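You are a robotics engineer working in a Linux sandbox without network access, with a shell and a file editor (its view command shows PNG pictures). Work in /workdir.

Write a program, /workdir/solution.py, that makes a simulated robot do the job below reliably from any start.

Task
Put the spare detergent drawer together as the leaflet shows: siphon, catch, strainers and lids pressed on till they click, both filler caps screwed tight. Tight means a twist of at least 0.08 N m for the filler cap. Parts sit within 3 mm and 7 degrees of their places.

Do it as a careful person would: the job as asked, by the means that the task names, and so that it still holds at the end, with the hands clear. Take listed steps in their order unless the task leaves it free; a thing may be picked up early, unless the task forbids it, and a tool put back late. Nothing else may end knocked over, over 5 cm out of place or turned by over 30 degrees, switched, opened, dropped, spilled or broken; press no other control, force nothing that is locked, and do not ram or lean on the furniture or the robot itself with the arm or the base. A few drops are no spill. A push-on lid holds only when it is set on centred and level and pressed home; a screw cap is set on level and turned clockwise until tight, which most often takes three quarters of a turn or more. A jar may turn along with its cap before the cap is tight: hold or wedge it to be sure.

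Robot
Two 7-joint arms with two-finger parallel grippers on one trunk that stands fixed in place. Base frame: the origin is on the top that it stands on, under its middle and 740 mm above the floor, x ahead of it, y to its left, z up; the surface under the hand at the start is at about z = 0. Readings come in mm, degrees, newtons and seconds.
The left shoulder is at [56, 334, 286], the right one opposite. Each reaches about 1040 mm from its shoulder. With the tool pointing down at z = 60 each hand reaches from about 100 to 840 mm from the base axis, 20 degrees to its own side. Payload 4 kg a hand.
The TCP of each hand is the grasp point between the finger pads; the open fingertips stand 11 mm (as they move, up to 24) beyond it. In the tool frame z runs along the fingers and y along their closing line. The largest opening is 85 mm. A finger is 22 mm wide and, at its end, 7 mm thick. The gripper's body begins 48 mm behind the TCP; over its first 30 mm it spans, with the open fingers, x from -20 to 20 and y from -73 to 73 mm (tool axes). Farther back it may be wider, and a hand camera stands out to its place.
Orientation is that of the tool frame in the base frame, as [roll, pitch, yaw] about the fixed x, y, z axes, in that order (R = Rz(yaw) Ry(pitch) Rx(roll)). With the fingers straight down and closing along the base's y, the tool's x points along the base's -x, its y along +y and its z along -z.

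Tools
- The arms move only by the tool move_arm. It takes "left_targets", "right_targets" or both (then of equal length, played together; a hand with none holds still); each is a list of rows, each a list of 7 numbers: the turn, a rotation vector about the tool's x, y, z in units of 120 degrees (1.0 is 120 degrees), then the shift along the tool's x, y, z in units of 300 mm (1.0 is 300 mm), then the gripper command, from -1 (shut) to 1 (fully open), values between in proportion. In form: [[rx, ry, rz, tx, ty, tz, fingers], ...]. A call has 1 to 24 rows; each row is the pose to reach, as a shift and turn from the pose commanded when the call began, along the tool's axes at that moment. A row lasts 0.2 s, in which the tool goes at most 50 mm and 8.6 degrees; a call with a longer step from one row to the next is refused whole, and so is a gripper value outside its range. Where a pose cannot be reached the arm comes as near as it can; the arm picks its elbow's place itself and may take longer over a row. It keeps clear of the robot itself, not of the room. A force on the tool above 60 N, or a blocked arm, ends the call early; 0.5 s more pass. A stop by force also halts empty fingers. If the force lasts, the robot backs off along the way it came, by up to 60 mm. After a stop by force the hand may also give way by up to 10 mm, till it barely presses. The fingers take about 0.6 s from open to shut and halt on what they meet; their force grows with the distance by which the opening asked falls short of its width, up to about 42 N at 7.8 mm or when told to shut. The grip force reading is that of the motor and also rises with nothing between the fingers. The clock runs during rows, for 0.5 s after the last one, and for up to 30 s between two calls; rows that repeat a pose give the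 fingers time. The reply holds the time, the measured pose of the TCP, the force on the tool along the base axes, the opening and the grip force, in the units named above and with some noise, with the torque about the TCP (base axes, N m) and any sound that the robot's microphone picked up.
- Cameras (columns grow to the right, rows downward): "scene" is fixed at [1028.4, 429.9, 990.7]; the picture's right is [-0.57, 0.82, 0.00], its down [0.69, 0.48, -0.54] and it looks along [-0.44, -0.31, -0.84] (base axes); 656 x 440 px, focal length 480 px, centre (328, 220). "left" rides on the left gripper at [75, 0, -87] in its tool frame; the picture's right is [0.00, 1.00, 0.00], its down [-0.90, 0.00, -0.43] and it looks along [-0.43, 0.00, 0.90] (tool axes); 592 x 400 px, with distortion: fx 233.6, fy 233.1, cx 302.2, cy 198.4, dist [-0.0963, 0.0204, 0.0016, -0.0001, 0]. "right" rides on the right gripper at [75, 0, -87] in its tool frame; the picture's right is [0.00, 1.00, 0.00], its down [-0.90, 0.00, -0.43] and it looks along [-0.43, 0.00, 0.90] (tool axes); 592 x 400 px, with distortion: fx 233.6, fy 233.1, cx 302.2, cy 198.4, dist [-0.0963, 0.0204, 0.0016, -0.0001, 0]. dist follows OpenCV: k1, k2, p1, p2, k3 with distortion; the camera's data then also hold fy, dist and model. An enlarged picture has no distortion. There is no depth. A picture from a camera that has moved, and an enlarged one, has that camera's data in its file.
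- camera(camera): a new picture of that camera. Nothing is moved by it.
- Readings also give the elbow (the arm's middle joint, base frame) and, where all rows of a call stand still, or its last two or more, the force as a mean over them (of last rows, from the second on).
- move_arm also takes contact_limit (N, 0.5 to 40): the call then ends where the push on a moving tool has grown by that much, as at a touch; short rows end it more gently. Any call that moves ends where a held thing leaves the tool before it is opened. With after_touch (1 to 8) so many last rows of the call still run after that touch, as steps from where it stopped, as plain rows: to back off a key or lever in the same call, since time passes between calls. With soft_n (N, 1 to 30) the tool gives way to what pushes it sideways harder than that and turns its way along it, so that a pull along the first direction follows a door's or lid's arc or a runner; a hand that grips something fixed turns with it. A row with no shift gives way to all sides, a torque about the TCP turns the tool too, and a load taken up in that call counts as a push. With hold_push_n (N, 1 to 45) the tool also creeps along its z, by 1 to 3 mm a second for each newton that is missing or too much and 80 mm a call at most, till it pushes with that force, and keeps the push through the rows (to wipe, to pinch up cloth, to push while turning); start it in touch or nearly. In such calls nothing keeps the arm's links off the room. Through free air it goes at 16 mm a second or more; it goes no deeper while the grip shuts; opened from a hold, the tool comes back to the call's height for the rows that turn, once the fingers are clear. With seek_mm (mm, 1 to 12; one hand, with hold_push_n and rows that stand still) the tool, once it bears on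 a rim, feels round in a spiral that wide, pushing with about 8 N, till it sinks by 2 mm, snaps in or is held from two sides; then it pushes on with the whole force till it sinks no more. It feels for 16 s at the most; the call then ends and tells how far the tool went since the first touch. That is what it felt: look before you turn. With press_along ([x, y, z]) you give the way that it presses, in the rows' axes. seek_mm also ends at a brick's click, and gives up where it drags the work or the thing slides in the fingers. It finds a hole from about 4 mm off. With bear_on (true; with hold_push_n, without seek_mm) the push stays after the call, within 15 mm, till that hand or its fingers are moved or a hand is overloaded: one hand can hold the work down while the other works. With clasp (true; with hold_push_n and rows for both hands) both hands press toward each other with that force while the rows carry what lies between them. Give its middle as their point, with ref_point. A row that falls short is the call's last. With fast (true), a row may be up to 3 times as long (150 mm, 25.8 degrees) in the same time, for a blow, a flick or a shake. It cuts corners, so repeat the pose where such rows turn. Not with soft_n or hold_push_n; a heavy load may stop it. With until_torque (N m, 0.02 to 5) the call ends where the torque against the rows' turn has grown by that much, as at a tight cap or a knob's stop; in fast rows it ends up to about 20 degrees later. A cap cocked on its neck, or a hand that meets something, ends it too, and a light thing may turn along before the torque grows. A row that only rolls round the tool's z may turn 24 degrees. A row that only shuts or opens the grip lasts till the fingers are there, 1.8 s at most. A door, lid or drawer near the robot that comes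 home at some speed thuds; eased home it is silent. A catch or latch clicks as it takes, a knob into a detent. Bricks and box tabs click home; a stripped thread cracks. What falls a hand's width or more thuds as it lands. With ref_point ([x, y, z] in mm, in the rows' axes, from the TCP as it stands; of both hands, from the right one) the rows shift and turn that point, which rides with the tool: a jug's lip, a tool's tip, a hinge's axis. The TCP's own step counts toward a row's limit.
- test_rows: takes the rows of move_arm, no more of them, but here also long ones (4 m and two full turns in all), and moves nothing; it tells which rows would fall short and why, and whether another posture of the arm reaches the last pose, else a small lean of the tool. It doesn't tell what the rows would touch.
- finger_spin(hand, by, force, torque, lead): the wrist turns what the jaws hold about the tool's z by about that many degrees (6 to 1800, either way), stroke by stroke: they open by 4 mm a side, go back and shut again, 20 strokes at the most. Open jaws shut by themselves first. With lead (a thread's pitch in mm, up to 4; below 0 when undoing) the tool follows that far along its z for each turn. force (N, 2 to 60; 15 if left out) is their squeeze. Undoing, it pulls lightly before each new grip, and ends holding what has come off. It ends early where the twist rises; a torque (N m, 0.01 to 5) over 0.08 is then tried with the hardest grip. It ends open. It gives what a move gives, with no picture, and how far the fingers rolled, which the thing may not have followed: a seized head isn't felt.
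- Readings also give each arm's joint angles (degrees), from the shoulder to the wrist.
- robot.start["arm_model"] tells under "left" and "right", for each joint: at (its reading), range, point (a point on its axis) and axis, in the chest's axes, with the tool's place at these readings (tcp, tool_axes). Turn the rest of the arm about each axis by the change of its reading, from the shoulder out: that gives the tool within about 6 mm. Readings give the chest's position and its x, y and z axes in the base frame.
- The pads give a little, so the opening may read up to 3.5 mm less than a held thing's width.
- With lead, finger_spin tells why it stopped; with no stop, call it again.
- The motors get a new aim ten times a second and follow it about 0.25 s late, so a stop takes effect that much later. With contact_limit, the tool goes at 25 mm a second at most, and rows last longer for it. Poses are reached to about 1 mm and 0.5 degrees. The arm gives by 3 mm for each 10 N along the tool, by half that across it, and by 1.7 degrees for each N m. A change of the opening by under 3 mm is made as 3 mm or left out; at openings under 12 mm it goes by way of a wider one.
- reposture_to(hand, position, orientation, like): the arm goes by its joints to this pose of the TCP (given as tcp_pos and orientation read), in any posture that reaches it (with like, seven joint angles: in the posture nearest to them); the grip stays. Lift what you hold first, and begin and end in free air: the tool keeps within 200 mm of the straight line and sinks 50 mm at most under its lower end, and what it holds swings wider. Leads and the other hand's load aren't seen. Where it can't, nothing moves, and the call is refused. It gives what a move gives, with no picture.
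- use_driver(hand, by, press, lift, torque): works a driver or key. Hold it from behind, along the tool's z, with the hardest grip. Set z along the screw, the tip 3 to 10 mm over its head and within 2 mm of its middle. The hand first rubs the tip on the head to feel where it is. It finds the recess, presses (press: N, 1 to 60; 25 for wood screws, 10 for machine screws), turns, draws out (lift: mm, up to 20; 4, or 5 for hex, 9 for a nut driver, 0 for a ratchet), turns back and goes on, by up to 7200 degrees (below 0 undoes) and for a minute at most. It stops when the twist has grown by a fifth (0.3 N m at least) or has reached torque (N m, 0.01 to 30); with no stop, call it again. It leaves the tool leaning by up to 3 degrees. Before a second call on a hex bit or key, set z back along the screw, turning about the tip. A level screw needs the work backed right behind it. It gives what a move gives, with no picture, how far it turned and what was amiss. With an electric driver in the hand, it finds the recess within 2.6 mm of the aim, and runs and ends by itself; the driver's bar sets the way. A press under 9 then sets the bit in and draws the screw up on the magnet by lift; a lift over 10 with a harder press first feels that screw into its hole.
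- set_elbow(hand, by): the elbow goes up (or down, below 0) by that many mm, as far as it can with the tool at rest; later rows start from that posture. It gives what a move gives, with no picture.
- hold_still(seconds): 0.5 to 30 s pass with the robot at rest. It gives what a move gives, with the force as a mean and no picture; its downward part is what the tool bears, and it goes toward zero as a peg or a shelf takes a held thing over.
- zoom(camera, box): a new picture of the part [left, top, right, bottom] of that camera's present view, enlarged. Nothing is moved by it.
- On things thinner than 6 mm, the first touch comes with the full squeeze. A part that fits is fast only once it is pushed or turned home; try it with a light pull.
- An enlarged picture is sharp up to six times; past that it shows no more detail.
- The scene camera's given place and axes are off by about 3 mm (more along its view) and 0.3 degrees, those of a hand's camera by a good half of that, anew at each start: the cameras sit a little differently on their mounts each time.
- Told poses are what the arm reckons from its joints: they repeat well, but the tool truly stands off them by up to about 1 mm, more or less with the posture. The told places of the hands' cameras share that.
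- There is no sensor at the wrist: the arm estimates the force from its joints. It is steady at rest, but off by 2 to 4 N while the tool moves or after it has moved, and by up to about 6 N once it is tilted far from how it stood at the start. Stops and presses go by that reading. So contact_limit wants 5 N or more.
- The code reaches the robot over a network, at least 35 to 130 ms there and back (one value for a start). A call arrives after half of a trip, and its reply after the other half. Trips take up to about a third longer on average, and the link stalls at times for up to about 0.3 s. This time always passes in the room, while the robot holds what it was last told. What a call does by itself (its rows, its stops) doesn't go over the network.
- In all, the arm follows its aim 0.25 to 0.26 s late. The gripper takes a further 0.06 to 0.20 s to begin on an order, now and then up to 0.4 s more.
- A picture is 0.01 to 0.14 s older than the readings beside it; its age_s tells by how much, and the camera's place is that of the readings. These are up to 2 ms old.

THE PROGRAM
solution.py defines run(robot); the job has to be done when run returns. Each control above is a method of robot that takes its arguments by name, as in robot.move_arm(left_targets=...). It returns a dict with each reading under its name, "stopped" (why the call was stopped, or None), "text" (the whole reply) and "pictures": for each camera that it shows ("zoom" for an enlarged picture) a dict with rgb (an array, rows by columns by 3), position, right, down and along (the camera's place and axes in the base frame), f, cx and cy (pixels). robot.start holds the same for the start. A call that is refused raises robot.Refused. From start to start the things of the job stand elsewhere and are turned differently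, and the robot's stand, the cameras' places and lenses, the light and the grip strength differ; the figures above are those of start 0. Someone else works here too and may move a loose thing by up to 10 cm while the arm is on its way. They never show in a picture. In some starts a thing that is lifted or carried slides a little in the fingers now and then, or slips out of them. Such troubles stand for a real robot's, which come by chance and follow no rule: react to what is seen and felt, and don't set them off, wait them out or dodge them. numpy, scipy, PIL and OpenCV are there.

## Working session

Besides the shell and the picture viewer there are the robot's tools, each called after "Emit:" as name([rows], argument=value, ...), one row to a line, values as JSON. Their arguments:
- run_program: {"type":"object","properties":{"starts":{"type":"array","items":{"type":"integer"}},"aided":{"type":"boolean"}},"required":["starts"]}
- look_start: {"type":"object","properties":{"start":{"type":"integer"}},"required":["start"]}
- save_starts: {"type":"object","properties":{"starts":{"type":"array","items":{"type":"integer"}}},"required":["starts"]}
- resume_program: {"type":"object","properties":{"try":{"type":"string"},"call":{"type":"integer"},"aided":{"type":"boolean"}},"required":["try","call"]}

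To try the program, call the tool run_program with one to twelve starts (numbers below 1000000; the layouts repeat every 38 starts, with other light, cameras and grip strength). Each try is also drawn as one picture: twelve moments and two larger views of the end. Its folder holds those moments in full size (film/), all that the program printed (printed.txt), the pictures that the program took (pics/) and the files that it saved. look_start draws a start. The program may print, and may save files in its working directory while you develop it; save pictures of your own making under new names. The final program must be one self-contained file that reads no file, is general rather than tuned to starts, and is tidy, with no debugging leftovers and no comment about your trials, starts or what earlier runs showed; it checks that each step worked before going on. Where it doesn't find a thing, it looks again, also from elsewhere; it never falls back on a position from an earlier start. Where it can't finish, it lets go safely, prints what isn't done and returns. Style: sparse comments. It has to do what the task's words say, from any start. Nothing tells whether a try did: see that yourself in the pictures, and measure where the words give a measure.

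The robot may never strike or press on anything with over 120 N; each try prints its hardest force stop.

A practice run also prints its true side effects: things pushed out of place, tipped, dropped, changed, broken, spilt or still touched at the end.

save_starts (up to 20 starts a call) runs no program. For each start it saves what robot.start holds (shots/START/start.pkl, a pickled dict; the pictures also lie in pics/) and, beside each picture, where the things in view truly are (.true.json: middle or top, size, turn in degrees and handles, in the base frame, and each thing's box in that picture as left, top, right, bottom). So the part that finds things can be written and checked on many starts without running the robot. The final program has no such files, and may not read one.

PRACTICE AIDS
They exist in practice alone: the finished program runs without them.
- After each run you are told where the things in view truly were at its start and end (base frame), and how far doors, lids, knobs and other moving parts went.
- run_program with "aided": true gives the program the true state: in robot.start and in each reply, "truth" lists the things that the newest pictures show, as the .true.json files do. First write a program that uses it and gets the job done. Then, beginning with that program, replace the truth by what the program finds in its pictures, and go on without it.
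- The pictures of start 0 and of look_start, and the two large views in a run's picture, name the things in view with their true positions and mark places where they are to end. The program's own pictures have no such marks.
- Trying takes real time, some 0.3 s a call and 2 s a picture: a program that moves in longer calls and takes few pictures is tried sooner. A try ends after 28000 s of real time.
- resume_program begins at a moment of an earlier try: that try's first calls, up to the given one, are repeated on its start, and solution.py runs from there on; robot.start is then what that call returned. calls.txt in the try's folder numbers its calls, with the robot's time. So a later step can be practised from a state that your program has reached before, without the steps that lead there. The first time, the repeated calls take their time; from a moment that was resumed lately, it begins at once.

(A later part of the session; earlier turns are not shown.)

```bash
cd /workdir && wc -l src/*.py && ls dev && ls -d */ | head -50 && cat dev/build.py && cat dev/e9.py && cat rs ep
```

```text
   241 src/a_geometry.py
   322 src/b_parts.py
   188 src/c_vision.py
    87 src/d_arm.py
   156 src/e_hand.py
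   370 src/f_plan.py
   135 src/g_search.py
   394 src/h_sight.py
   453 src/i_job.py
  2346 total
base0.py
build.py
cases.py
crops.py
e1.py
e10.py
e11.py
e12.py
e13.py
e14.py
e15.py
e16.py
e17.py
e18.py
e19.py
e2.py
e20.py
e21.py
e3.py
e4.py
e5.py
e6.py
e7.py
e8.py
e9.py
epi.py
fails.py
fake.py
fast.py
head.py
large.py
lib.py
off.py
replay.py
rescan.py
rescore.py
rests.py
setup.py
shot.py
showcase.py
spy.py
sub.py
truth.py
why.py
dev/
pics/
runs/
shots/
src/
start0/
v/
import glob,sys,base64
src=''.join(open(f).read() for f in sorted(glob.glob('/workdir/src/*.py')))
for f in sys.argv[1:]:
    src+='\n'+(f'STATE={base64.b64encode(open(f,"rb").read())!r}\n' if f.endswith('.pkl') else open(f).read())
open('/workdir/solution.py','w').write(src); compile(src,'s','exec')
def _guard(name):
    f=getattr(Job,name)
    def g(self,*a):
        try: return f(self,*a)
        except Trouble: raise
        except Exception: log(traceback.format_exc()[-1200:]); print('CRASH'); raise
    setattr(Job,name,g)
for _n in('survey','assemble','withdraw'): _guard(_n)
_run=run
def run(robot):
    _run(robot); log('cpu',time.process_time())
#!/bin/bash
# rs RUN_startN CALL MAXT : build for resuming
printf "_MAXT=$3\n" > /tmp/x.py; python3 dev/build.py dev/spy.py dev/e20.py dev/e16.py /tmp/x.py runs/$1/state$(printf %04d $2).pkl
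#!/bin/bash
# ep RUN_startN t0 t1 : the log between two times, without fits
awk -v a=$2 -v b=$3 '$1>=a && $1<=b' runs/$1/log.txt | grep -v "fit[0-9]* \(check\|note\|hand_o\|insert\)\|cont=\|hold=\|make_way" | cut -c1-${4:-150}
```

```bash
cd /workdir && cat src/i_job.py
```

```text
# ---------------------------------------------------------------- the job

class Job(Sight):
    def close_on(self, hand, part, width, sure=Z):
        """Grip a part whose place is known best along the tool's direction sure."""
        hand.grip(0)
        if not width - 4 < hand.opening < width + 2.5:
            closed = hand.opening
            hand.grip(max(closed, width) + 2 * PLAY)
            raise Trouble(f'the fingers closed to {closed:.0f} mm on the {part.name}')
        part.put(part.T, hand)
        hand.load, hand.held_width = part, hand.opening
        part.gripped, part.sure, part.trust, part.mishaps = part.local, unit(sure * (1, 0, 1)), 1.0, 0

    def let_go(self, hand, base=None):
        part, hand.load = hand.load, None
        if part.base is hand:
            part.put(part.T, base)
        hand.grip(hand.opening + 2 * PLAY)

    def free_height(self, hand, tool, top):
        """How far above a tool pose the hand and its load are still well clear of everything."""
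        heights = np.arange(0, top, 3.0)
        boxes = hand.boxes().at(raised(np.tile(tool, (len(heights), 1, 1)), heights))
        near = (boxes.gap(self.room.obstacles()) < 6) | (lowest(boxes) < 10)
        return heights[near].max(initial=0) + 3

    def take(self, part, leg):
        """Pick a part up; if it lies otherwise than planned for, only note how it lies."""
        take, i = leg.take, leg.index
        hand, width, rise = take.hand, take.grasps.widths[i], take.rise[i]
        planned = part.T @ take.turn[i]

        def lying():
            turns = part.T @ part.kind.symmetries
            return turns[angle_between(turns, planned).argmin()]

        def tool(height=0.0):
            return raised(lying() @ take.grasps.poses[i], height)

        self.travel(hand, tool(rise), take.q[i], tool())
        hand.grip(width + 2 * PLAY)
        if part.base is None and part is not self.tray:
            self.scan(hand, hand.look(), [part])
        if not part.known or not hand.is_at(tool(rise), 10):
            return
        hand.move(tool(rise))
        height = self.free_height(hand, tool(), rise)
        hand.approach(tool(height))
        found = self.identify(part, [hand.look(around(part.shape, part.T, 12))], part.T, 0.6)
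        if found.worth < 0.15 and found.score < self.SHARP:
            raise Trouble(f'the {part.name} is no longer where it was')
        part.put(found.T)
        if not hand.is_at(tool(height), 15):
            return self.rise(hand)
        hand.approach(tool(height))
        if gripper_boxes(width).at(tool()).gap(self.room.obstacles(part))[0] < -0.5:
            hand.grip(width + 2 * LEAST_PLAY)
        part.glimpses = []
        hand.move(tool(), contact_limit=12)
        self.close_on(hand, part, width, hand.T[2, :3])
        self.rise(hand)
        self.check_load(hand)

    def roomier_place(self, part, planner):
        """The twist that takes a part that is hemmed in to where a hand can take it, or else toward more room."""
        obstacles, choices = self.room.obstacles(part), []
        now = part.shape.boxes.at(part.T).gap(obstacles)[0]
        for bearing, by, swing in itertools.product(range(0, 360, 20), (12, 28, 50), range(-40, 41, 20)):
            twist = np.r_[by * turn(Z, bearing) @ X, np.radians(swing) * Z]
            poses = np.array([twisted(part.T, share * twist, part.middle) for share in (0.3, 0.65, 1)])
            way = part.shape.boxes.at(poses)
            gaps = np.minimum(way.gap(obstacles, 30.0), self.room.wall_gap(way))
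            if gaps.min() > min(now, 0) - 1:
                choices.append((0.1 * by + 0.1 * abs(swing) - gaps[-1], twist))
        if not choices:
            raise Trouble(f'the {part.name} is wedged in')
        twists = [twist for _, twist in sorted(choices, key=lambda choice: choice[0])]
        good = (twist for twist in twists[:50:2] if feasible(planner.at_rest(twisted(part.T, twist, part.middle))))
        return next(good, twists[0])

    def work_free(self, part, planner):
        """Drag a part that neither hand can take, with the shut fingertips on top of it."""
        middle, T, twist = part.middle, part.T, self.roomier_place(part, planner)
        top = middle + (part.shape.boxes.at(T).beyond(Z[None])[0, 0] - middle[2]) * Z
        tools = [pose(turn(Z, yaw) @ turn(Y, 180 + lean), top) @ pose(p=-(fingertip(0) + 4) * Z)
                 for yaw in range(0, 360, 30) for lean in (0, -25, 25)]
        touches = Grasps((inverse(T) @ tool, 0, 0.0) for tool in tools)
        offers = [Offers(self.room, hand, part, T, touches, 0.1) for hand in self.hands]
        offer = min(offers, key=lambda offer: offer.cost.min())
        if not feasible([offer]):
            part.forget()
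            raise Trouble(f'neither hand can get at the {part.name}')
        hand, i = offer.hand, offer.cost.argmin()
        tool = T @ offer.turn[i] @ touches.poses[i]
        self.travel(hand, shifted(tool, offer.rise[i] * Z), offer.q[i], tool)
        hand.grip(0)
        part.tumbled = True
        self.scan(hand, hand.look(), [part])
        if part.known and np.abs(part.middle - middle).max() < 4 and np.abs(part.T[2, 2] - T[2, 2]) < 0.15:
            part.glimpses = []
            hand.approach(shifted(tool, 8 * Z))
            hand.feel(shifted(tool, (middle[2] - top[2] - 8) * Z), 2, contact_limit=6)
            hand.feel(twisted(hand.aim, twist, middle), 4, hold_push_n=8, press_along=(-hand.T[2, :3]).tolist())
            self.rise(hand)
            self.scan(hand, hand.look(), [part])

    def hand_over(self, part, meeting):
        first, second = part.base, part.base.other

        def tool(distance):
            return part.T @ meeting.grasp @ pose(p=-distance * Z)

        self.travel(first, meeting.giving, meeting.first)
        self.check_load(first)
        self.travel(second, tool(70), meeting.second)
        second.grip(meeting.width + 2 * PLAY)
        start = second.aim
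        try:
            for distance in (70, 28):
                if distance < 70:
                    second.approach(tool(distance))
                views = [second.look(around(part.shape, part.T, 8))]
                found = self.measure(part, views, spread(1.2, 0.7))
                if found.score < 0.35:
                    raise Trouble(f'the {second.name} hand does not see the {part.name}')
                self.note_hold(part, found, views)
            second.move(tool(0), contact_limit=10)
            self.close_on(second, part, meeting.width)
        except Trouble:
            second.feel(start, 20)
            raise
        self.let_go(first)
        first.move(first.aim @ pose(p=-70 * Z), 20)
        self.check_load(second)

    def set_down(self, part, leg):
        hand, give = part.base, leg.give

        def tool(height=0.0):
            return raised(leg.target @ give.turn[0] @ inverse(part.local), height)

        self.travel(hand, tool(give.rise[0]), give.q[0], tool())
        hand.approach(tool(self.free_height(hand, tool(), give.rise[0]) + 10))
        hand.feel(tool(-4), 3, contact_limit=6)
        self.let_go(hand)
        part.put(leg.target)
        self.rise(hand)

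    def feel_in(self, hand, part, tool):
        """Dip the part at likely spots round its reckoned seat until it gets past the rim."""
        seat, ahead = part.home[:3, :3], hand.T[:3, 0] * (1, 1, 0)
        random = np.random.default_rng(0)
        guesses = random.normal(size=(900, 2)) * 0.7 + random.normal(size=(900, 1)) * 0.8 * (unit(ahead) @ seat)[:2]
        guesses = np.r_[[[0, 0]], guesses[:700], np.clip(2.2 * guesses[700:], -4.5, 4.5)]
        chances = np.ones(len(guesses))
        nearness = np.exp(-(((guesses[:, None] - guesses) / part.play) ** 2).sum(-1) / 2)
        for attempt in range(20):
            spot = seat[:, :2] @ guesses[(nearness @ chances).argmax() if attempt else 0]
            hand.move(shifted(tool(part.entry + 2.5), spot), 6, **({} if attempt else {'contact_limit': 18}))
            hand.feel(shifted(tool(part.entry - 4), spot), 1.2, contact_limit=6)
            if part.offset[2] < part.entry - 3:
                return
            chances *= 1 - 0.95 * np.exp(-(((guesses - part.offset[:2]) / part.play) ** 4).sum(-1))
        raise Trouble(f'the {part.name} does not go into its place')

    def press(self, hand, clicks):
        """Push harder and harder until there is a click, making up for the arm's giving way sideways."""
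        start, rest = hand.T[:3, 3], hand.force
        inward = (hand.arm.shoulder - start) * (1, 1, 0) / 750
        aside, per_newton = np.zeros(3), 0.2 * inward * (inward @ inward)
        for force in (12, 20, 28, 36, 45):
            if hand.clicks > clicks:
                break
            hand.push(force, aside=force * per_newton - aside)
            aside = force * per_newton
            per_newton = (aside + ((hand.force - rest) / 6 + start - hand.T[:3, 3]) * (1, 1, 0)) / force
        if hand.clicks <= clicks:
            hand.feel(shifted(hand.aim, -2.5 * Z), 0.5, 3)
        hand.push(8, 4, aside=-0.75 * aside)
        return hand.clicks > clicks

    def press_on_top(self, hand, part, clicks):
        """Press a part that stands in its seat with the shut fingertips."""
        top = apply(part.home, part.shape.high * Z)
        self.rise(hand, top[2] + 20)
        hand.grip(0)
        tip = apply(hand.T, (-9 * np.clip(4 * hand.T[2, 0], -1, 1), 0, fingertip(0)))
        over = shifted(hand.T, top - tip)
        hand.approach(shifted(over, 10 * Z))
        hand.feel(shifted(over, -4 * Z), 2, contact_limit=6)
        return self.press(hand, clicks)

    def is_tight(self, hand):
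        """Grip the cap, pin the drawer to the table through it and feel whether the cap resists turning."""
        hand.grip(0)
        hand.push(15, 5)
        start = hand.moment[2]
        for _ in range(6):
            hand.push(15, 3, 2)
            if hand.moment[2] - start > 0.35:
                break
        tight = hand.moment[2] - start > 0.35
        hand.push(1, 4)
        return tight

    def screw(self, hand, part):
        self.let_go(hand, part.parent)
        for _ in range(7):
            reply = hand.call('finger_spin', hand=hand.name, by=180, torque=0.06, lead=3)
            hand.set_fingers(hand.opening)
            self.check_drawer(hand, part)
            if reply['stopped']:
                tight = self.is_tight(hand)
                hand.grip(hand.opening + 2 * PLAY)
                if tight:
                    return
        raise Trouble(f'the {part.name} does not get tight')

    def insert(self, part, give):
        """Put a held part in its place; if things stand otherwise than planned for, only note how."""
        hand, rise = part.base, give.rise[0]

        def tool(height=0.0):
            return shifted(part.home @ give.turn[0], height * Z) @ inverse(part.local)

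        if part.joint == 'screw':
            sweep = hand.boxes().at(tool() @ part.kind.symmetries[::2]).flat()
            if sweep.gap(self.room.other_arm(hand, 20))[0] < 0:
                self.make_way(hand.other, sweep)
        self.travel(hand, tool(rise), give.q[0], tool())
        for close in (False, True):
            if close:
                hand.move(tool(rise))
                hand.approach(tool(self.free_height(hand, tool(), rise)))
            before = tool()
            self.check_load(hand)
            self.check_drawer(hand, part)
            if np.linalg.norm((tool() - before)[:3, 3]) > 12 or angle_between(tool(), before) > 8:
                return self.rise(hand)
        clicks = hand.clicks
        self.feel_in(hand, part, tool)
        hand.feel(shifted(hand.aim, -(part.offset[2] + 1) * Z), 4, contact_limit=8)
        if part.joint == 'screw':
            self.screw(hand, part)
        elif part.joint == 'click':
            self.press(hand, clicks)
            self.let_go(hand, part.parent)
            part.put(part.home, part.parent)
            if hand.clicks <= clicks and not self.press_on_top(hand, part, clicks):
                raise Trouble(f'the {part.name} does not click')
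        else:
            if part.offset[2] > 2:
                hand.push(12)
                hand.push(1, 5)
            if part.offset[2] > 3.5:
                raise Trouble(f'the {part.name} sticks on its way in')
            self.let_go(hand, part.parent)
        part.put(part.home, part.parent)
        part.fast, part.tumbled = True, False
        self.rise(hand, 130)
        self.check_drawer(hand, part)
        if part.joint == 'loose':
            views = [hand.look(around(part.shape, part.T, 10))]
            if self.measure(part, views, spread((0.7, 0.7, 2), 1)).score < 0.2:
                part.forget()
                raise Trouble(f'the {part.name} has not stayed in its place')

    def better_place(self, waiting):
        """A pose near the drawer's own at which the hands can reach the seats of some parts."""
        tray, now = self.tray, self.tray.T
        built, drawer = self.built()
        seats = apply(inverse(now), [apply(part.home, part.shape.middle) for part in waiting])
        shoulders = np.array([hand.arm.shoulder for hand in self.hands])
        obstacles, choices = self.room.obstacles(*built), []
        for bearing, by, swing in itertools.product(range(0, 360, 20), (20, 40, 65, 90), range(-27, 28, 9)):
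            twist = np.r_[by * turn(Z, bearing) @ X, np.radians(swing) * Z]
            way = np.array([twisted(now, share * twist, now[:3, 3]) for share in (0.35, 0.7, 1)])
            radii = np.linalg.norm((apply(way[-1], seats)[:, None] - shoulders)[..., :2], axis=-1)
            room = np.minimum(radii - 245, 715 - radii).max(1).min()
            if drawer.boxes.at(way).gap(obstacles).min() > 2:
                choices.append((0.15 * by + 0.2 * abs(swing) - min(room, 13), way[-1]))
        for _, T in sorted(choices, key=lambda choice: choice[0])[:40]:
            tray.put(T)
            good = all(Planner(self.room, part).can_seat() for part in waiting)
            tray.put(now)
            if good:
                return T
        raise Trouble(f'the place of the {waiting[0].name} is out of reach')

    def slide_drawer(self):
        """Slide the drawer a little by its flap, away from the arm that it stands too close to."""
        flap = self.parts[0]
        target = self.better_place([part for part in self.parts if not part.fast])
        take = min(Planner(self.room, flap).at_rest(flap.T), key=lambda offer: offer.cost.min())
        hand, i = take.hand, take.cost.argmin()
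        if not flap.fast or not np.isfinite(take.cost[i]):
            raise Trouble('the drawer cannot be slid')

        def tool(height=0.0):
            return shifted(flap.T @ take.turn[i] @ take.grasps.poses[i], height * Z)

        self.travel(hand, tool(take.rise[i]), take.q[i], tool())
        hand.grip(take.grasps.widths[i] + 2 * PLAY)
        self.check_drawer(hand, flap)
        hand.move(tool(take.rise[i]))
        hand.move(tool(), contact_limit=12)
        hand.grip(0)
        self.tray.put(target)
        hand.feel(tool(), 3, contact_limit=20)
        hand.grip(take.grasps.widths[i] + 2 * PLAY)
        self.rise(hand, 130)
        self.check_drawer(hand, flap)

    def recover(self, part):
        """After a step has gone wrong: see who still holds what, and get the hands clear."""
        part.mishaps += 1
        for hand in self.hands:
            with contextlib.suppress(Trouble):
                if hand.load:
                    hand.feel(hand.aim, stay=3)
            with contextlib.suppress(Trouble):
                self.rise(hand)

    def find_again(self, part, failures=0):
        part.tumbled = True
        centre, radius = (self.tray.middle, 450) if part.last_seen is None else (part.last_seen, 130)
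        self.search([part], centre * (1, 1, 0), radius + 50 * failures, (200, 330), [])

    def persist(self, part, step, done):
        """Repeat a step with a part until something is done, in other ways where it fails."""
        failures = 0
        for count in range(40):
            if done():
                return
            try:
                if not part.known:
                    self.find_again(part, failures)
                step(part, Planner(self.room, part, failures + count // 8))
            except Trouble:
                failures += 1
                if failures > 12:
                    raise
                self.recover(part)
        raise Trouble(f'the {part.name} does not get to its place')

    def follow(self, part, leg):
        if not part.carried:
            self.take(part, leg)
        elif leg.meeting:
            self.hand_over(part, leg.meeting)
        elif leg.target is not None:
            self.set_down(part, leg)
        else:
            self.insert(part, leg.give)

    def toward_seat(self, part, planner):
        if not part.carried and not planner.can_seat():
            self.slide_drawer()
        elif feasible(planner.takes):
            self.follow(part, planner.next_leg(part.carried and part.mishaps > 1))
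        elif vessel := self.vessel_round(part, part.T):
            self.get_out(part, vessel)
        else:
            self.work_free(part, planner)

    def toward_table(self, part, planner):
        if feasible(planner.takes):
            self.follow(part, planner.next_leg(by_table=True))
        else:
            self.work_free(part, planner)

    def put_aside(self, part):
        part.fast = False
        self.persist(part, self.toward_table,
                     lambda: part.known and not part.carried and not self.tray.encloses(part.middle))

    def get_out(self, part, vessel):
        """Get a part out of a tank or the tray that it has fallen into; once the lids are on, the tanks stay in."""
        if part.joint == 'screw':
            self.put_aside(self.parts[0])
            return self.put_aside(part)
        for thing in self.parts:
            if thing.base is vessel and thing.joint == 'loose':
                self.put_aside(thing)
        seated, stood = vessel.fast, vessel.T

        def put_back(_, planner):
            leg = planner.has_room(stood, 0) and planner.carry(stood)
            self.set_down(vessel, leg or planner.next_leg(by_table=True))

        part.forget()
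        vessel.fast, vessel.content = False, part
        self.persist(vessel, lambda _, planner: self.pour(vessel, *planner.pouring(stood)), lambda: vessel.content is None)
        if not seated:
            with contextlib.suppress(Trouble):
                self.find_again(part)
            self.persist(vessel, put_back, lambda: not vessel.carried)

    def pour(self, vessel, leg, lip):
        if not vessel.carried:
            return self.take(vessel, leg)
        hand, axis = vessel.base, unit(np.cross(leg.target[:3, 2], Z))

        def tool(less, height):
            tipped = twisted(leg.target, np.r_[height * Z, np.radians(less) * axis], lip)
            return tipped @ leg.give.turn[0] @ inverse(vessel.local)

        self.travel(hand, tool(60, TRAVEL + 30), leg.give.q[0], tool(0, 0))
        for less in (60, 30, 0):
            hand.approach(tool(less, less / 3))
        for _ in range(3):
            hand.move(tool(0, 15))
            hand.move(tool(0, 0))
        hand.move(tool(0, 30), 3)
        vessel.content.last_seen, vessel.content = lip, None
        self.rise(hand)

    def next_part(self):
        return next((part for part in self.parts if not part.fast), None)

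    def assemble(self):
        """Bring the parts to their places in the leaflet's order, also those that had to come out again."""
        for _ in range(3 * len(self.parts)):
            if part := self.next_part():
                self.persist(part, self.toward_seat, lambda: self.next_part() is not part)

    def withdraw(self):
        """Set down what is still held and get the hands clear."""
        for hand in self.hands:
            with contextlib.suppress(Trouble):
                leg = hand.load and Planner(self.room, hand.load).next_leg(by_table=True)
                if leg and leg.target is not None:
                    self.set_down(hand.load, leg)
            with contextlib.suppress(Trouble):
                if hand.load:
                    hand.feel(shifted(hand.aim, -lowest(hand.boxes().at(hand.T))[0] * Z), contact_limit=6)
                    self.let_go(hand)
                self.rise(hand, 180)


def run(robot):
    job = Job(robot)
    try:
        job.survey()
        job.assemble()
    except Exception as trouble:
        print(f'Stopped: {trouble}.')
    job.withdraw()
    undone = [part.name for part in job.parts if not part.fast]
    print('Not done: ' + ', '.join(undone) + '.' if undone else 'The drawer is put together.')
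```

```bash
cd /workdir && cat src/f_plan.py
```

```text
# ---------------------------------------------------------------- free space and routes

TRAVEL = 98.0  # height that clears every part
OVERHEAD = Boxes(*zip(block(3000, (-150, 2000), (810, 1500)).box))
SWIVELS = np.array([-50.0, -30, -15, 0, 15, 30, 50])


def lowest(boxes):
    return -boxes.beyond(-Z[None])[:, 0]


def raised(tools, height):
    """Tool poses lifted by a height, on a way that is square to the fingers' closing line."""
    up = Z - tools[..., :3, 1] * tools[..., 2:3, 1]
    return shifted(tools, np.asarray(height)[..., None] * up / up[..., 2:])


class Room:
    """What is known to stand in the way."""

    def __init__(self, hands, leaflet, things):
        self.hands, self.leaflet, self.things = hands, leaflet, things
        self.clutter, self.table = [], [hand.arm.shoulder[:2] for hand in hands]
        lean = turn(Y, -13.8)
        mast = [block((-118, 68), 58, (78, 102)), block((-230, -50), 160, (720, 920)),
                Solid(block(38, 38, (0, 680)).points @ lean.T + (-12, 0, 95), axes=lean)]
        self.mast = Shape(mast + [lathe([(110, 0), (110, 80)])], step=200)
        self.fixtures = Boxes(*zip(*(solid.box for solid in mast))) + balls([(0, 0, z) for z in (10, 35, 60)], 53)
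        for hand in hands:
            column = [np.r_[hand.arm.shoulder[:2], z] for z in range(10, 240, 30)]
            self.fixtures += balls(column + [hand.arm.shoulder], [50] * len(column) + [70])
        self.floor_plan = np.empty((0, 2))
        for hand in hands:
            self.widen(hand.arm.shoulder[None], 110)
            self.widen(hand.body(hand.q).poses[0, :, :3, 3], 75)

    def widen(self, points, radius):
        """Walls lie outside the convex outline of all that stands in the room."""
        discs = (points[:, None, :2] + circle(2 * radius, 0, sides=12)[:, :2]).reshape(-1, 2)
        hull = ConvexHull(np.r_[self.floor_plan, discs])
        self.floor_plan = hull.points[hull.vertices]
        self.outward, self.extent = np.c_[hull.equations[:, :2], np.zeros(len(hull.equations))], -hull.equations[:, 2]

    def take_in(self, thing):
        """A thing that lies on the table shows that there is table, and room round it."""
        if thing is self.leaflet:
            self.widen(apply(thing.T, thing.shape.corners), 1)
        elif thing.tumbled:
            back = self.leaflet.T[:3, 1]  # it may have rolled right up to the wall there
            excess = max(thing.middle @ back + 90 - (self.floor_plan @ back[:2]).max(), 0)
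            if thing.trust > SURE:
                self.widen(thing.middle[None] - excess * back, 90)
        else:
            self.widen(thing.middle[None], 90 if thing.last_seen is not None else 130)
            self.table.append(thing.middle[:2])

    def wall_gap(self, boxes, bold=True):
        """The gap to that outline; if bold, it lies farther out on the side from which the leaflet is read."""
        leeway = 130 * (1 - self.outward @ self.leaflet.T[:3, 1]) if bold and self.leaflet.known else 0
        return (self.extent + leeway - boxes.beyond(self.outward)).min(1)

    def tall(self):
        """The robot's own trunk, the leaflet, and the room above it, where a shelf may hang on the wall."""
        if not self.leaflet.known:
            return self.fixtures + OVERHEAD.at(pose(p=-1000 * Y))
        return self.fixtures + (self.leaflet.shape.boxes.at(np.eye(4), 6) + OVERHEAD).at(self.leaflet.T)

    def obstacles(self, *without, clutter=True):
        standing = [t for t in self.things if t.known and t not in without and not t.carried]
        return sum([t.shape.boxes.at(t.T) for t in standing] + self.clutter * clutter, self.tall())

    def screens(self, without=()):
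        """The shapes and poses of what may hide a thing from a camera."""
        known = [t for t in self.things + [self.leaflet] if t.known and t not in without]
        return [(t.shape, t.T) for t in known] + [(self.mast, np.eye(4))]

    def gap(self, hand, q, fixed):
        body = hand.body(q)
        return np.minimum.reduce([body.gap(fixed), self.wall_gap(body) + 15, lowest(body) - 70])

    def other_arm(self, hand, margin):
        body = hand.other.body(hand.other.q)
        return Boxes(body.poses[0], body.half, body.margin + margin)

    def postures(self, hand, tools, ends=None):
        """Cost and joint angles of the best posture for each tool pose, from which its end can be reached."""
        arm, count = hand.arm, len(tools)
        swivel = np.tile(SWIVELS, count)
        cost, q = 0.012 * np.abs(swivel), None
        for T in (tools,) if ends is None else (ends, tools):
            last, q = q, arm.postures(np.repeat(T, len(SWIVELS), 0), swivel)
            room = np.minimum(arm.room(q), np.minimum(q[:, 3], np.abs(q[:, 5])) - 6)
            cost += np.where(room < 4, np.inf, 0.004 * np.maximum(22 - room, 0) ** 2)
            cost[np.abs(q - (q if last is None else last))[:, 3:].max(1) > 60] = np.inf
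            live = np.flatnonzero(np.isfinite(cost))
            if len(live):
                links = arm.links(q[live])[0]
                gap = np.minimum.reduce([links.gap(self.tall()), self.wall_gap(links), lowest(links) - 80])
                cost[live] += np.where(gap < 0, np.inf, 0.03 * np.maximum(15 - gap, 0) ** 2)
                cost[live] -= 0.03 * np.minimum(self.wall_gap(links, False), 0)
            risk = 0.012 * (30 - gripper_boxes(40).at(T).gap(self.fixtures, 30.0)) ** 2
            for missed in hand.missed:
                apart = np.linalg.norm(T[:, :3, 3] - missed[:3, 3], axis=1) / 70 + angle_between(T, missed) / 40
                risk += 8 * np.exp(-apart ** 2)
            cost += np.repeat(risk, len(SWIVELS))
        cost += 0.004 * np.abs(q - hand.q).max(1)
        best = cost.reshape(count, -1).argmin(1) + len(SWIVELS) * np.arange(count)
        return cost[best], q[best]

    def route(self, hand, goal):
        """Postures to pass through on the way to the goal, or None: a lazy search over via points."""
        arm, fixed = hand.arm, self.obstacles() + self.other_arm(hand, 15)
        ends = np.array([hand.q, goal])
        end_gaps, end_tools = self.gap(hand, ends, fixed), arm.forward(ends)[2]
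        if end_gaps[1] < -3:
            return None
        random = np.random.default_rng(0)
        raised = [arm.follow(ends, shifted(end_tools, height * Z), 6)[0] for height in (60, 150, 280)]
        between = ends[0] + random.uniform(size=(150, 1)) * (ends[1] - ends[0])
        between += random.normal(size=(150, 7)) * (20, 15, 15, 20, 20, 20, 15) - (0, 10, 0, 15, 0, 0, 0)
        vias = np.vstack(raised + [ends * (1, 0, 1, 0.8, 1, 1, 1), between])
        nodes = np.r_[ends, vias[(arm.room(vias) > 5) & (self.gap(hand, vias, fixed) > 14)][:45]]
        lengths = np.abs(nodes[:, None] - nodes).max(-1) + 20
        checked = set()

        def is_clear(a, b):
            path = nodes[a] + np.linspace(0, 1, int(lengths[a, b] / 1.5))[:, None] * (nodes[b] - nodes[a])
            away = np.linalg.norm(arm.forward(path)[2][:, None, :3, 3] - end_tools[:, :3, 3], axis=-1)
            return (self.gap(hand, path, fixed) > np.minimum(14, (end_gaps - 2 + 0.15 * away).min(1))).all()

        while len(checked) < 200:
            before, chain = dijkstra(lengths, indices=0, return_predecessors=True)[1], [1]
            if before[1] < 0:
                break
            while chain[0]:
                chain.insert(0, before[chain[0]])
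            for a, b in zip(chain, chain[1:]):
                if (a, b) not in checked:
                    checked.add((a, b))
                    if not is_clear(a, b):
                        lengths[a, b] = lengths[b, a] = 0
                        break
            else:
                return nodes[chain[1:]]
        return None

    def refuges(self, hand, avoid):
        """High postures of a hand, on its own side, that keep well away from some boxes; the nearest first."""
        random = np.random.default_rng(0)
        upright = random.uniform((-170, -20, 0, 20, 0, 50, 0), (170, 20, 0, 100, 0, 100, 0), (1500, 7))
        q = hand.q + random.uniform(size=upright.shape) ** 0.7 * (upright - hand.q) * (1, 1, 1, 1, 1, 1, 0)
        q = q[hand.arm.room(q) > 10]
        q = q[(self.gap(hand, q, self.tall()) > 14) & (lowest(hand.body(q)) > 200)]
        gap = hand.body(q).gap(avoid, 120.0)
        side = hand.arm.forward(q)[2][:, 1, 3] * np.sign(hand.arm.shoulder[1])
        cost = np.abs(q - hand.q).max(1) - 1.2 * gap + 6 * np.maximum(25 - gap, 0) + 0.5 * np.maximum(120 - side, 0)
        return q[np.argsort(cost)]


# ---------------------------------------------------------------- choosing grasps

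def cheapest(costs, count):
    order = np.argsort(costs)[:count]
    return order[np.isfinite(costs[order])]


def feasible(offers):
    return any(np.isfinite(offer.cost).any() for offer in offers)


class Offers:
    """For each grasp of a thing at a pose: what it costs a hand, over all symmetric turns of the thing."""

    def __init__(self, room, hand, thing, T, grasps, tilt_cost=0.025, most_tilt=61, squeeze=0.0):
        turns = T @ thing.kind.symmetries
        tools = turns[:, None] @ grasps.poses
        tilt = np.degrees(np.arccos(np.clip(-tools[..., 2, 2], -1, 1)))
        cost, rise = np.where(tilt < most_tilt, tilt_cost * tilt, np.inf), np.zeros(tilt.shape)
        obstacles, slack = room.obstacles(thing), 0 if grasps is thing.kind.grasps else 2.5
        foot = lowest(thing.shape.boxes.at(turns)).max()
        for width in np.unique(grasps.widths):
            live = np.nonzero(np.isfinite(cost) & (grasps.widths == width))
            if len(live[0]):
                gripper = gripper_boxes(width).at(tools[live])
                low = lowest(gripper)
                gap = np.minimum(gripper.gap(obstacles), room.wall_gap(gripper) + 4 * slack)
                narrow = 1.5 * np.exp(-gap.clip(-3) / 2.5) + 8 * (gap < -slack)
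                cost[live] += np.where(np.minimum(gap + squeeze, low - 0.2) < -slack, np.inf, narrow)
                rise[live] = TRAVEL - np.minimum(low, foot)
        live, self.q = np.nonzero(np.isfinite(cost)), np.zeros(cost.shape + (7,))
        if len(live[0]):
            extra, self.q[live] = room.postures(hand, raised(tools[live], rise[live]), tools[live])
            cost[live] += extra
        best = cost.argmin(0), np.arange(len(grasps.poses))
        self.hand, self.grasps, self.cost = hand, grasps, cost[best]
        self.turn, self.rise, self.q = thing.kind.symmetries[best[0]], rise[best], self.q[best]


class Leg:
    """The next stretch of a part's way: which hand and grasp, and where it goes from there."""

    def __init__(self, cost, take, index, give=None, target=None, meeting=None):
        self.cost, self.take, self.index, self.give = cost, take, index, give
        self.target, self.meeting = target, meeting


def best_leg(legs):
    return min((leg for leg in legs if leg and np.isfinite(leg.cost)), key=lambda leg: leg.cost, default=None)


class Planner:
    """Finds a way to a part's seat: straight, by way of the other hand, or by way of the table."""

    HANDOVER, RELAY, DEAD_END = 7.0, 12.0, 100.0

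    def __init__(self, room, part, failures=0):
        self.room, self.part = room, part
        # random extra costs, so that other grasps are tried after a failure
        self.whims = np.random.default_rng(failures).uniform(0, min(failures, 4) * 1.5, len(part.kind.grasps.costs))
        self.seats = {hand: self.at_seat(hand, part.kind.grasps) for hand in room.hands}

    def takes(self):
        part = self.part
        return self.in_hand(part.base) if part.carried else self.at_rest(part.T, PLAY - LEAST_PLAY)

    def can_seat(self):
        return feasible(self.seats.values())

    def at_seat(self, hand, grasps):
        most_tilt = 10 if self.part.joint == 'screw' else 55
        return Offers(self.room, hand, self.part, self.part.home, grasps, 0.08, most_tilt)

    def at_rest(self, T, squeeze=0.0):
        room, part = self.room, self.part
        offers = [Offers(room, hand, part, T, part.kind.grasps, squeeze=squeeze) for hand in room.hands]
        for offer in offers:
            offer.cost = offer.cost + offer.grasps.costs + self.whims
        return offers

    def in_hand(self, hand):
        """The grasp that a hand truly has, as an offer."""
        grasps = Grasps([(inverse(self.part.local), int(round(hand.opening)), 0.0)])
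        return [types.SimpleNamespace(hand=hand, grasps=grasps, cost=np.zeros(1))]

    def next_leg(self, by_table=False):
        best = self.onward(self.takes, True)
        least = min(take.cost.min() for take in self.takes)
        if by_table:
            best = best_leg(self.relays(True)) or best
        elif best is None or best.cost > least + self.RELAY + 8:
            best = best_leg([best, *self.relays()])
        if best is None or best.cost > self.DEAD_END:
            best = best_leg([best, *self.relays(True)])
        if best is None:
            raise Trouble(f'there is no way to bring the {self.part.name} to its place')
        return best

    def onward(self, takes, with_meeting):
        """The best leg that goes straight to the seat or into the other hand."""
        legs = []
        for take in takes:
            own = take.grasps is not self.part.kind.grasps
            give = self.at_seat(take.hand, take.grasps) if own else self.seats[take.hand]
            cost = take.cost + give.cost + 0.5 * take.grasps.costs
            legs.append(Leg(cost.min(), take, cost.argmin(), give))
        best = best_leg(legs)
        pairs = sorted((pair for take in takes for pair in self.pairs(take)), key=lambda pair: pair[0])
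        for cost, take, index, grasp, width in pairs[:10]:
            if best and cost >= best.cost:
                break
            meeting = self.meeting(take, index, grasp, width) if with_meeting else True
            if meeting:
                return Leg(cost, take, index, meeting=meeting)
        return best

    def pairs(self, take):
        """Grasps for the two hands that leave each other room and do not quite face each other."""
        seat, turns = self.seats[take.hand.other], self.part.kind.symmetries
        turns = turns[::max(1, len(turns) // 4)] if len(take.cost) > 1 else turns
        second = seat.cost + 1.5 * seat.grasps.costs + self.whims
        best = cheapest(second, 24)
        for width in np.unique(seat.grasps.widths[best]):
            rows = best[seat.grasps.widths[best] == width]
            grasps = (turns @ seat.grasps.poses[rows, None]).reshape(-1, 4, 4)
            for i in cheapest(take.cost, 24):
                own = take.grasps.poses[i]
                gap = gripper_boxes(width).at(grasps).gap(gripper_boxes(take.grasps.widths[i]).at(own))
                facing = np.degrees(np.arccos(np.clip(grasps[:, :3, 2] @ own[:3, 2], -1, 1)))
                cost = np.repeat(second[rows], len(turns)) + 3 * np.exp(-gap / 4) + 0.1 * np.maximum(facing - 125, 0)
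                for k in np.flatnonzero((gap > 1.5) & (facing < 153)):
                    yield self.HANDOVER + take.cost[i] + cost[k], take, i, grasps[k], width

    def meeting(self, take, index, grasp, width):
        """Postures in which the second hand can come to its grasp on the part that the first one holds."""
        room, first, second = self.room, take.hand, take.hand.other
        own = take.grasps.poses[index]
        turns = Rotation.random(2500, random_state=0).as_matrix()
        turns = turns[((turns @ own[:3, 2])[:, 2] < -0.1) & ((turns @ grasp[:3, 2])[:, 2] < -0.1)]
        if not len(turns):
            return None
        held = np.tile(np.eye(4), (len(turns), 1, 1))
        held[:, :3, :3] = turns
        held[:, :3, 3] = np.random.default_rng(0).uniform((170, -180, 150), (460, 180, 300), (len(turns), 3))
        giving, taking = held @ own, held @ grasp
        cost_a, qa = room.postures(first, giving, giving @ pose(p=-70 * Z))
        cost_b, qb = room.postures(second, taking @ pose(p=-70 * Z), taking)
        cost, obstacles = cost_a + cost_b + 0.01 * held[:, 2, 3], room.obstacles(self.part)
        for k in cheapest(cost, 60):
            a = gripper_boxes(take.grasps.widths[index]).at(giving[k]) + self.part.shape.boxes.at(held[k])
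            b = gripper_boxes(width).at(taking[k])
            links_a, links_b = first.arm.links(qa[k])[0], second.arm.links(qb[k])[0]
            apart = min(links_b.gap(Boxes(links_a.poses[0], links_a.half, links_a.margin) + a), links_a.gap(b))
            if min(apart, (a + b).gap(obstacles), lowest(a + b) - 85, room.wall_gap(a + b)) > 15:
                return types.SimpleNamespace(giving=giving[k], first=qa[k], second=qb[k], grasp=grasp, width=width)
        return None

    def free_spots(self, obstacles, radius, count):
        """Roomy spots on the table that both hands reach."""
        room = self.room
        footprint = Delaunay(np.array(room.table))
        spots = np.array(list(itertools.product(range(120, 640, 20), range(-440, 441, 20), [0])), float)
        spots = spots[footprint.find_simplex(spots[:, :2]) >= 0]
        space = balls(spots[:, None] + 20 * Z, 0).gap(obstacles, 150.0) - radius
        far = np.max([np.linalg.norm(spots - hand.arm.shoulder * (1, 1, 0), axis=1) for hand in room.hands], 0)
        worth = np.minimum(space, 70) - 0.4 * np.maximum(far - 480, 0)
        worth[space <= -0.5 * radius] = -np.inf
        for _ in range(count):
            spot = spots[worth.argmax()]
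            worth[np.linalg.norm(spots - spot, axis=1) < 110] = -np.inf
            yield spot

    def has_room(self, T, gap=12):
        return self.part.shape.boxes.at(T).gap(self.room.obstacles(self.part))[0] > gap

    def carry(self, T, most_tilt=61):
        """The best leg that takes the part to a pose."""
        legs = []
        for take in self.takes:
            give = Offers(self.room, take.hand, self.part, T, take.grasps, most_tilt=most_tilt)
            cost = take.cost + give.cost + self.RELAY
            legs.append(Leg(cost.min(), take, cost.argmin(), give, T))
        return best_leg(legs)

    def relays(self, any_way=False):
        """Legs that set the part down on a free spot from which it is easier to go on."""
        part, kind = self.part, self.part.kind
        lying = min(kind.rests, key=lambda rest: np.abs(rest[2, :3] @ kind.symmetries[:, :3, :3]
                                                        - part.T[2, :3]).sum(1).min())
        rests = [lying] + [rest for rest in kind.rests if rest is not lying and (rest[2, 2] > 0.99 or any_way)]
        for spot, rest in itertools.product(self.free_spots(self.room.obstacles(part), part.shape.reach, 3), rests):
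            for yaw in range(0, 360 // kind.turns if rest[2, 2] > 0.99 else 360, 60):
                T = pose(turn(Z, yaw), spot) @ rest
                if self.has_room(T) and (leg := self.carry(T)):
                    onward = self.onward(self.at_rest(T), False)
                    leg.cost += onward.cost if onward else self.DEAD_END
                    yield leg

    def pouring(self, stood):
        """A leg that ends with a vessel tipped over one end, and the place of its lip, just above a free spot."""
        shape = self.part.shape
        lips = (spot + 30 * Z for spot in self.free_spots(self.room.obstacles() + shape.boxes.at(stood), 60, 8))
        for lip, pitch, end in itertools.product(lips, (140, 125), (shape.low[1], shape.high[1])):
            tipped = pose(turn(X, -np.sign(end) * pitch)) @ pose(p=(0, -end, -shape.high[2]))
            poses = [pose(turn(Z, yaw), lip) @ tipped for yaw in range(0, 360, 20)]
            if leg := best_leg(self.carry(T, 86) for T in poses if self.has_room(T)):
                return leg, lip
        raise Trouble(f'the {self.part.name} cannot be emptied')
```

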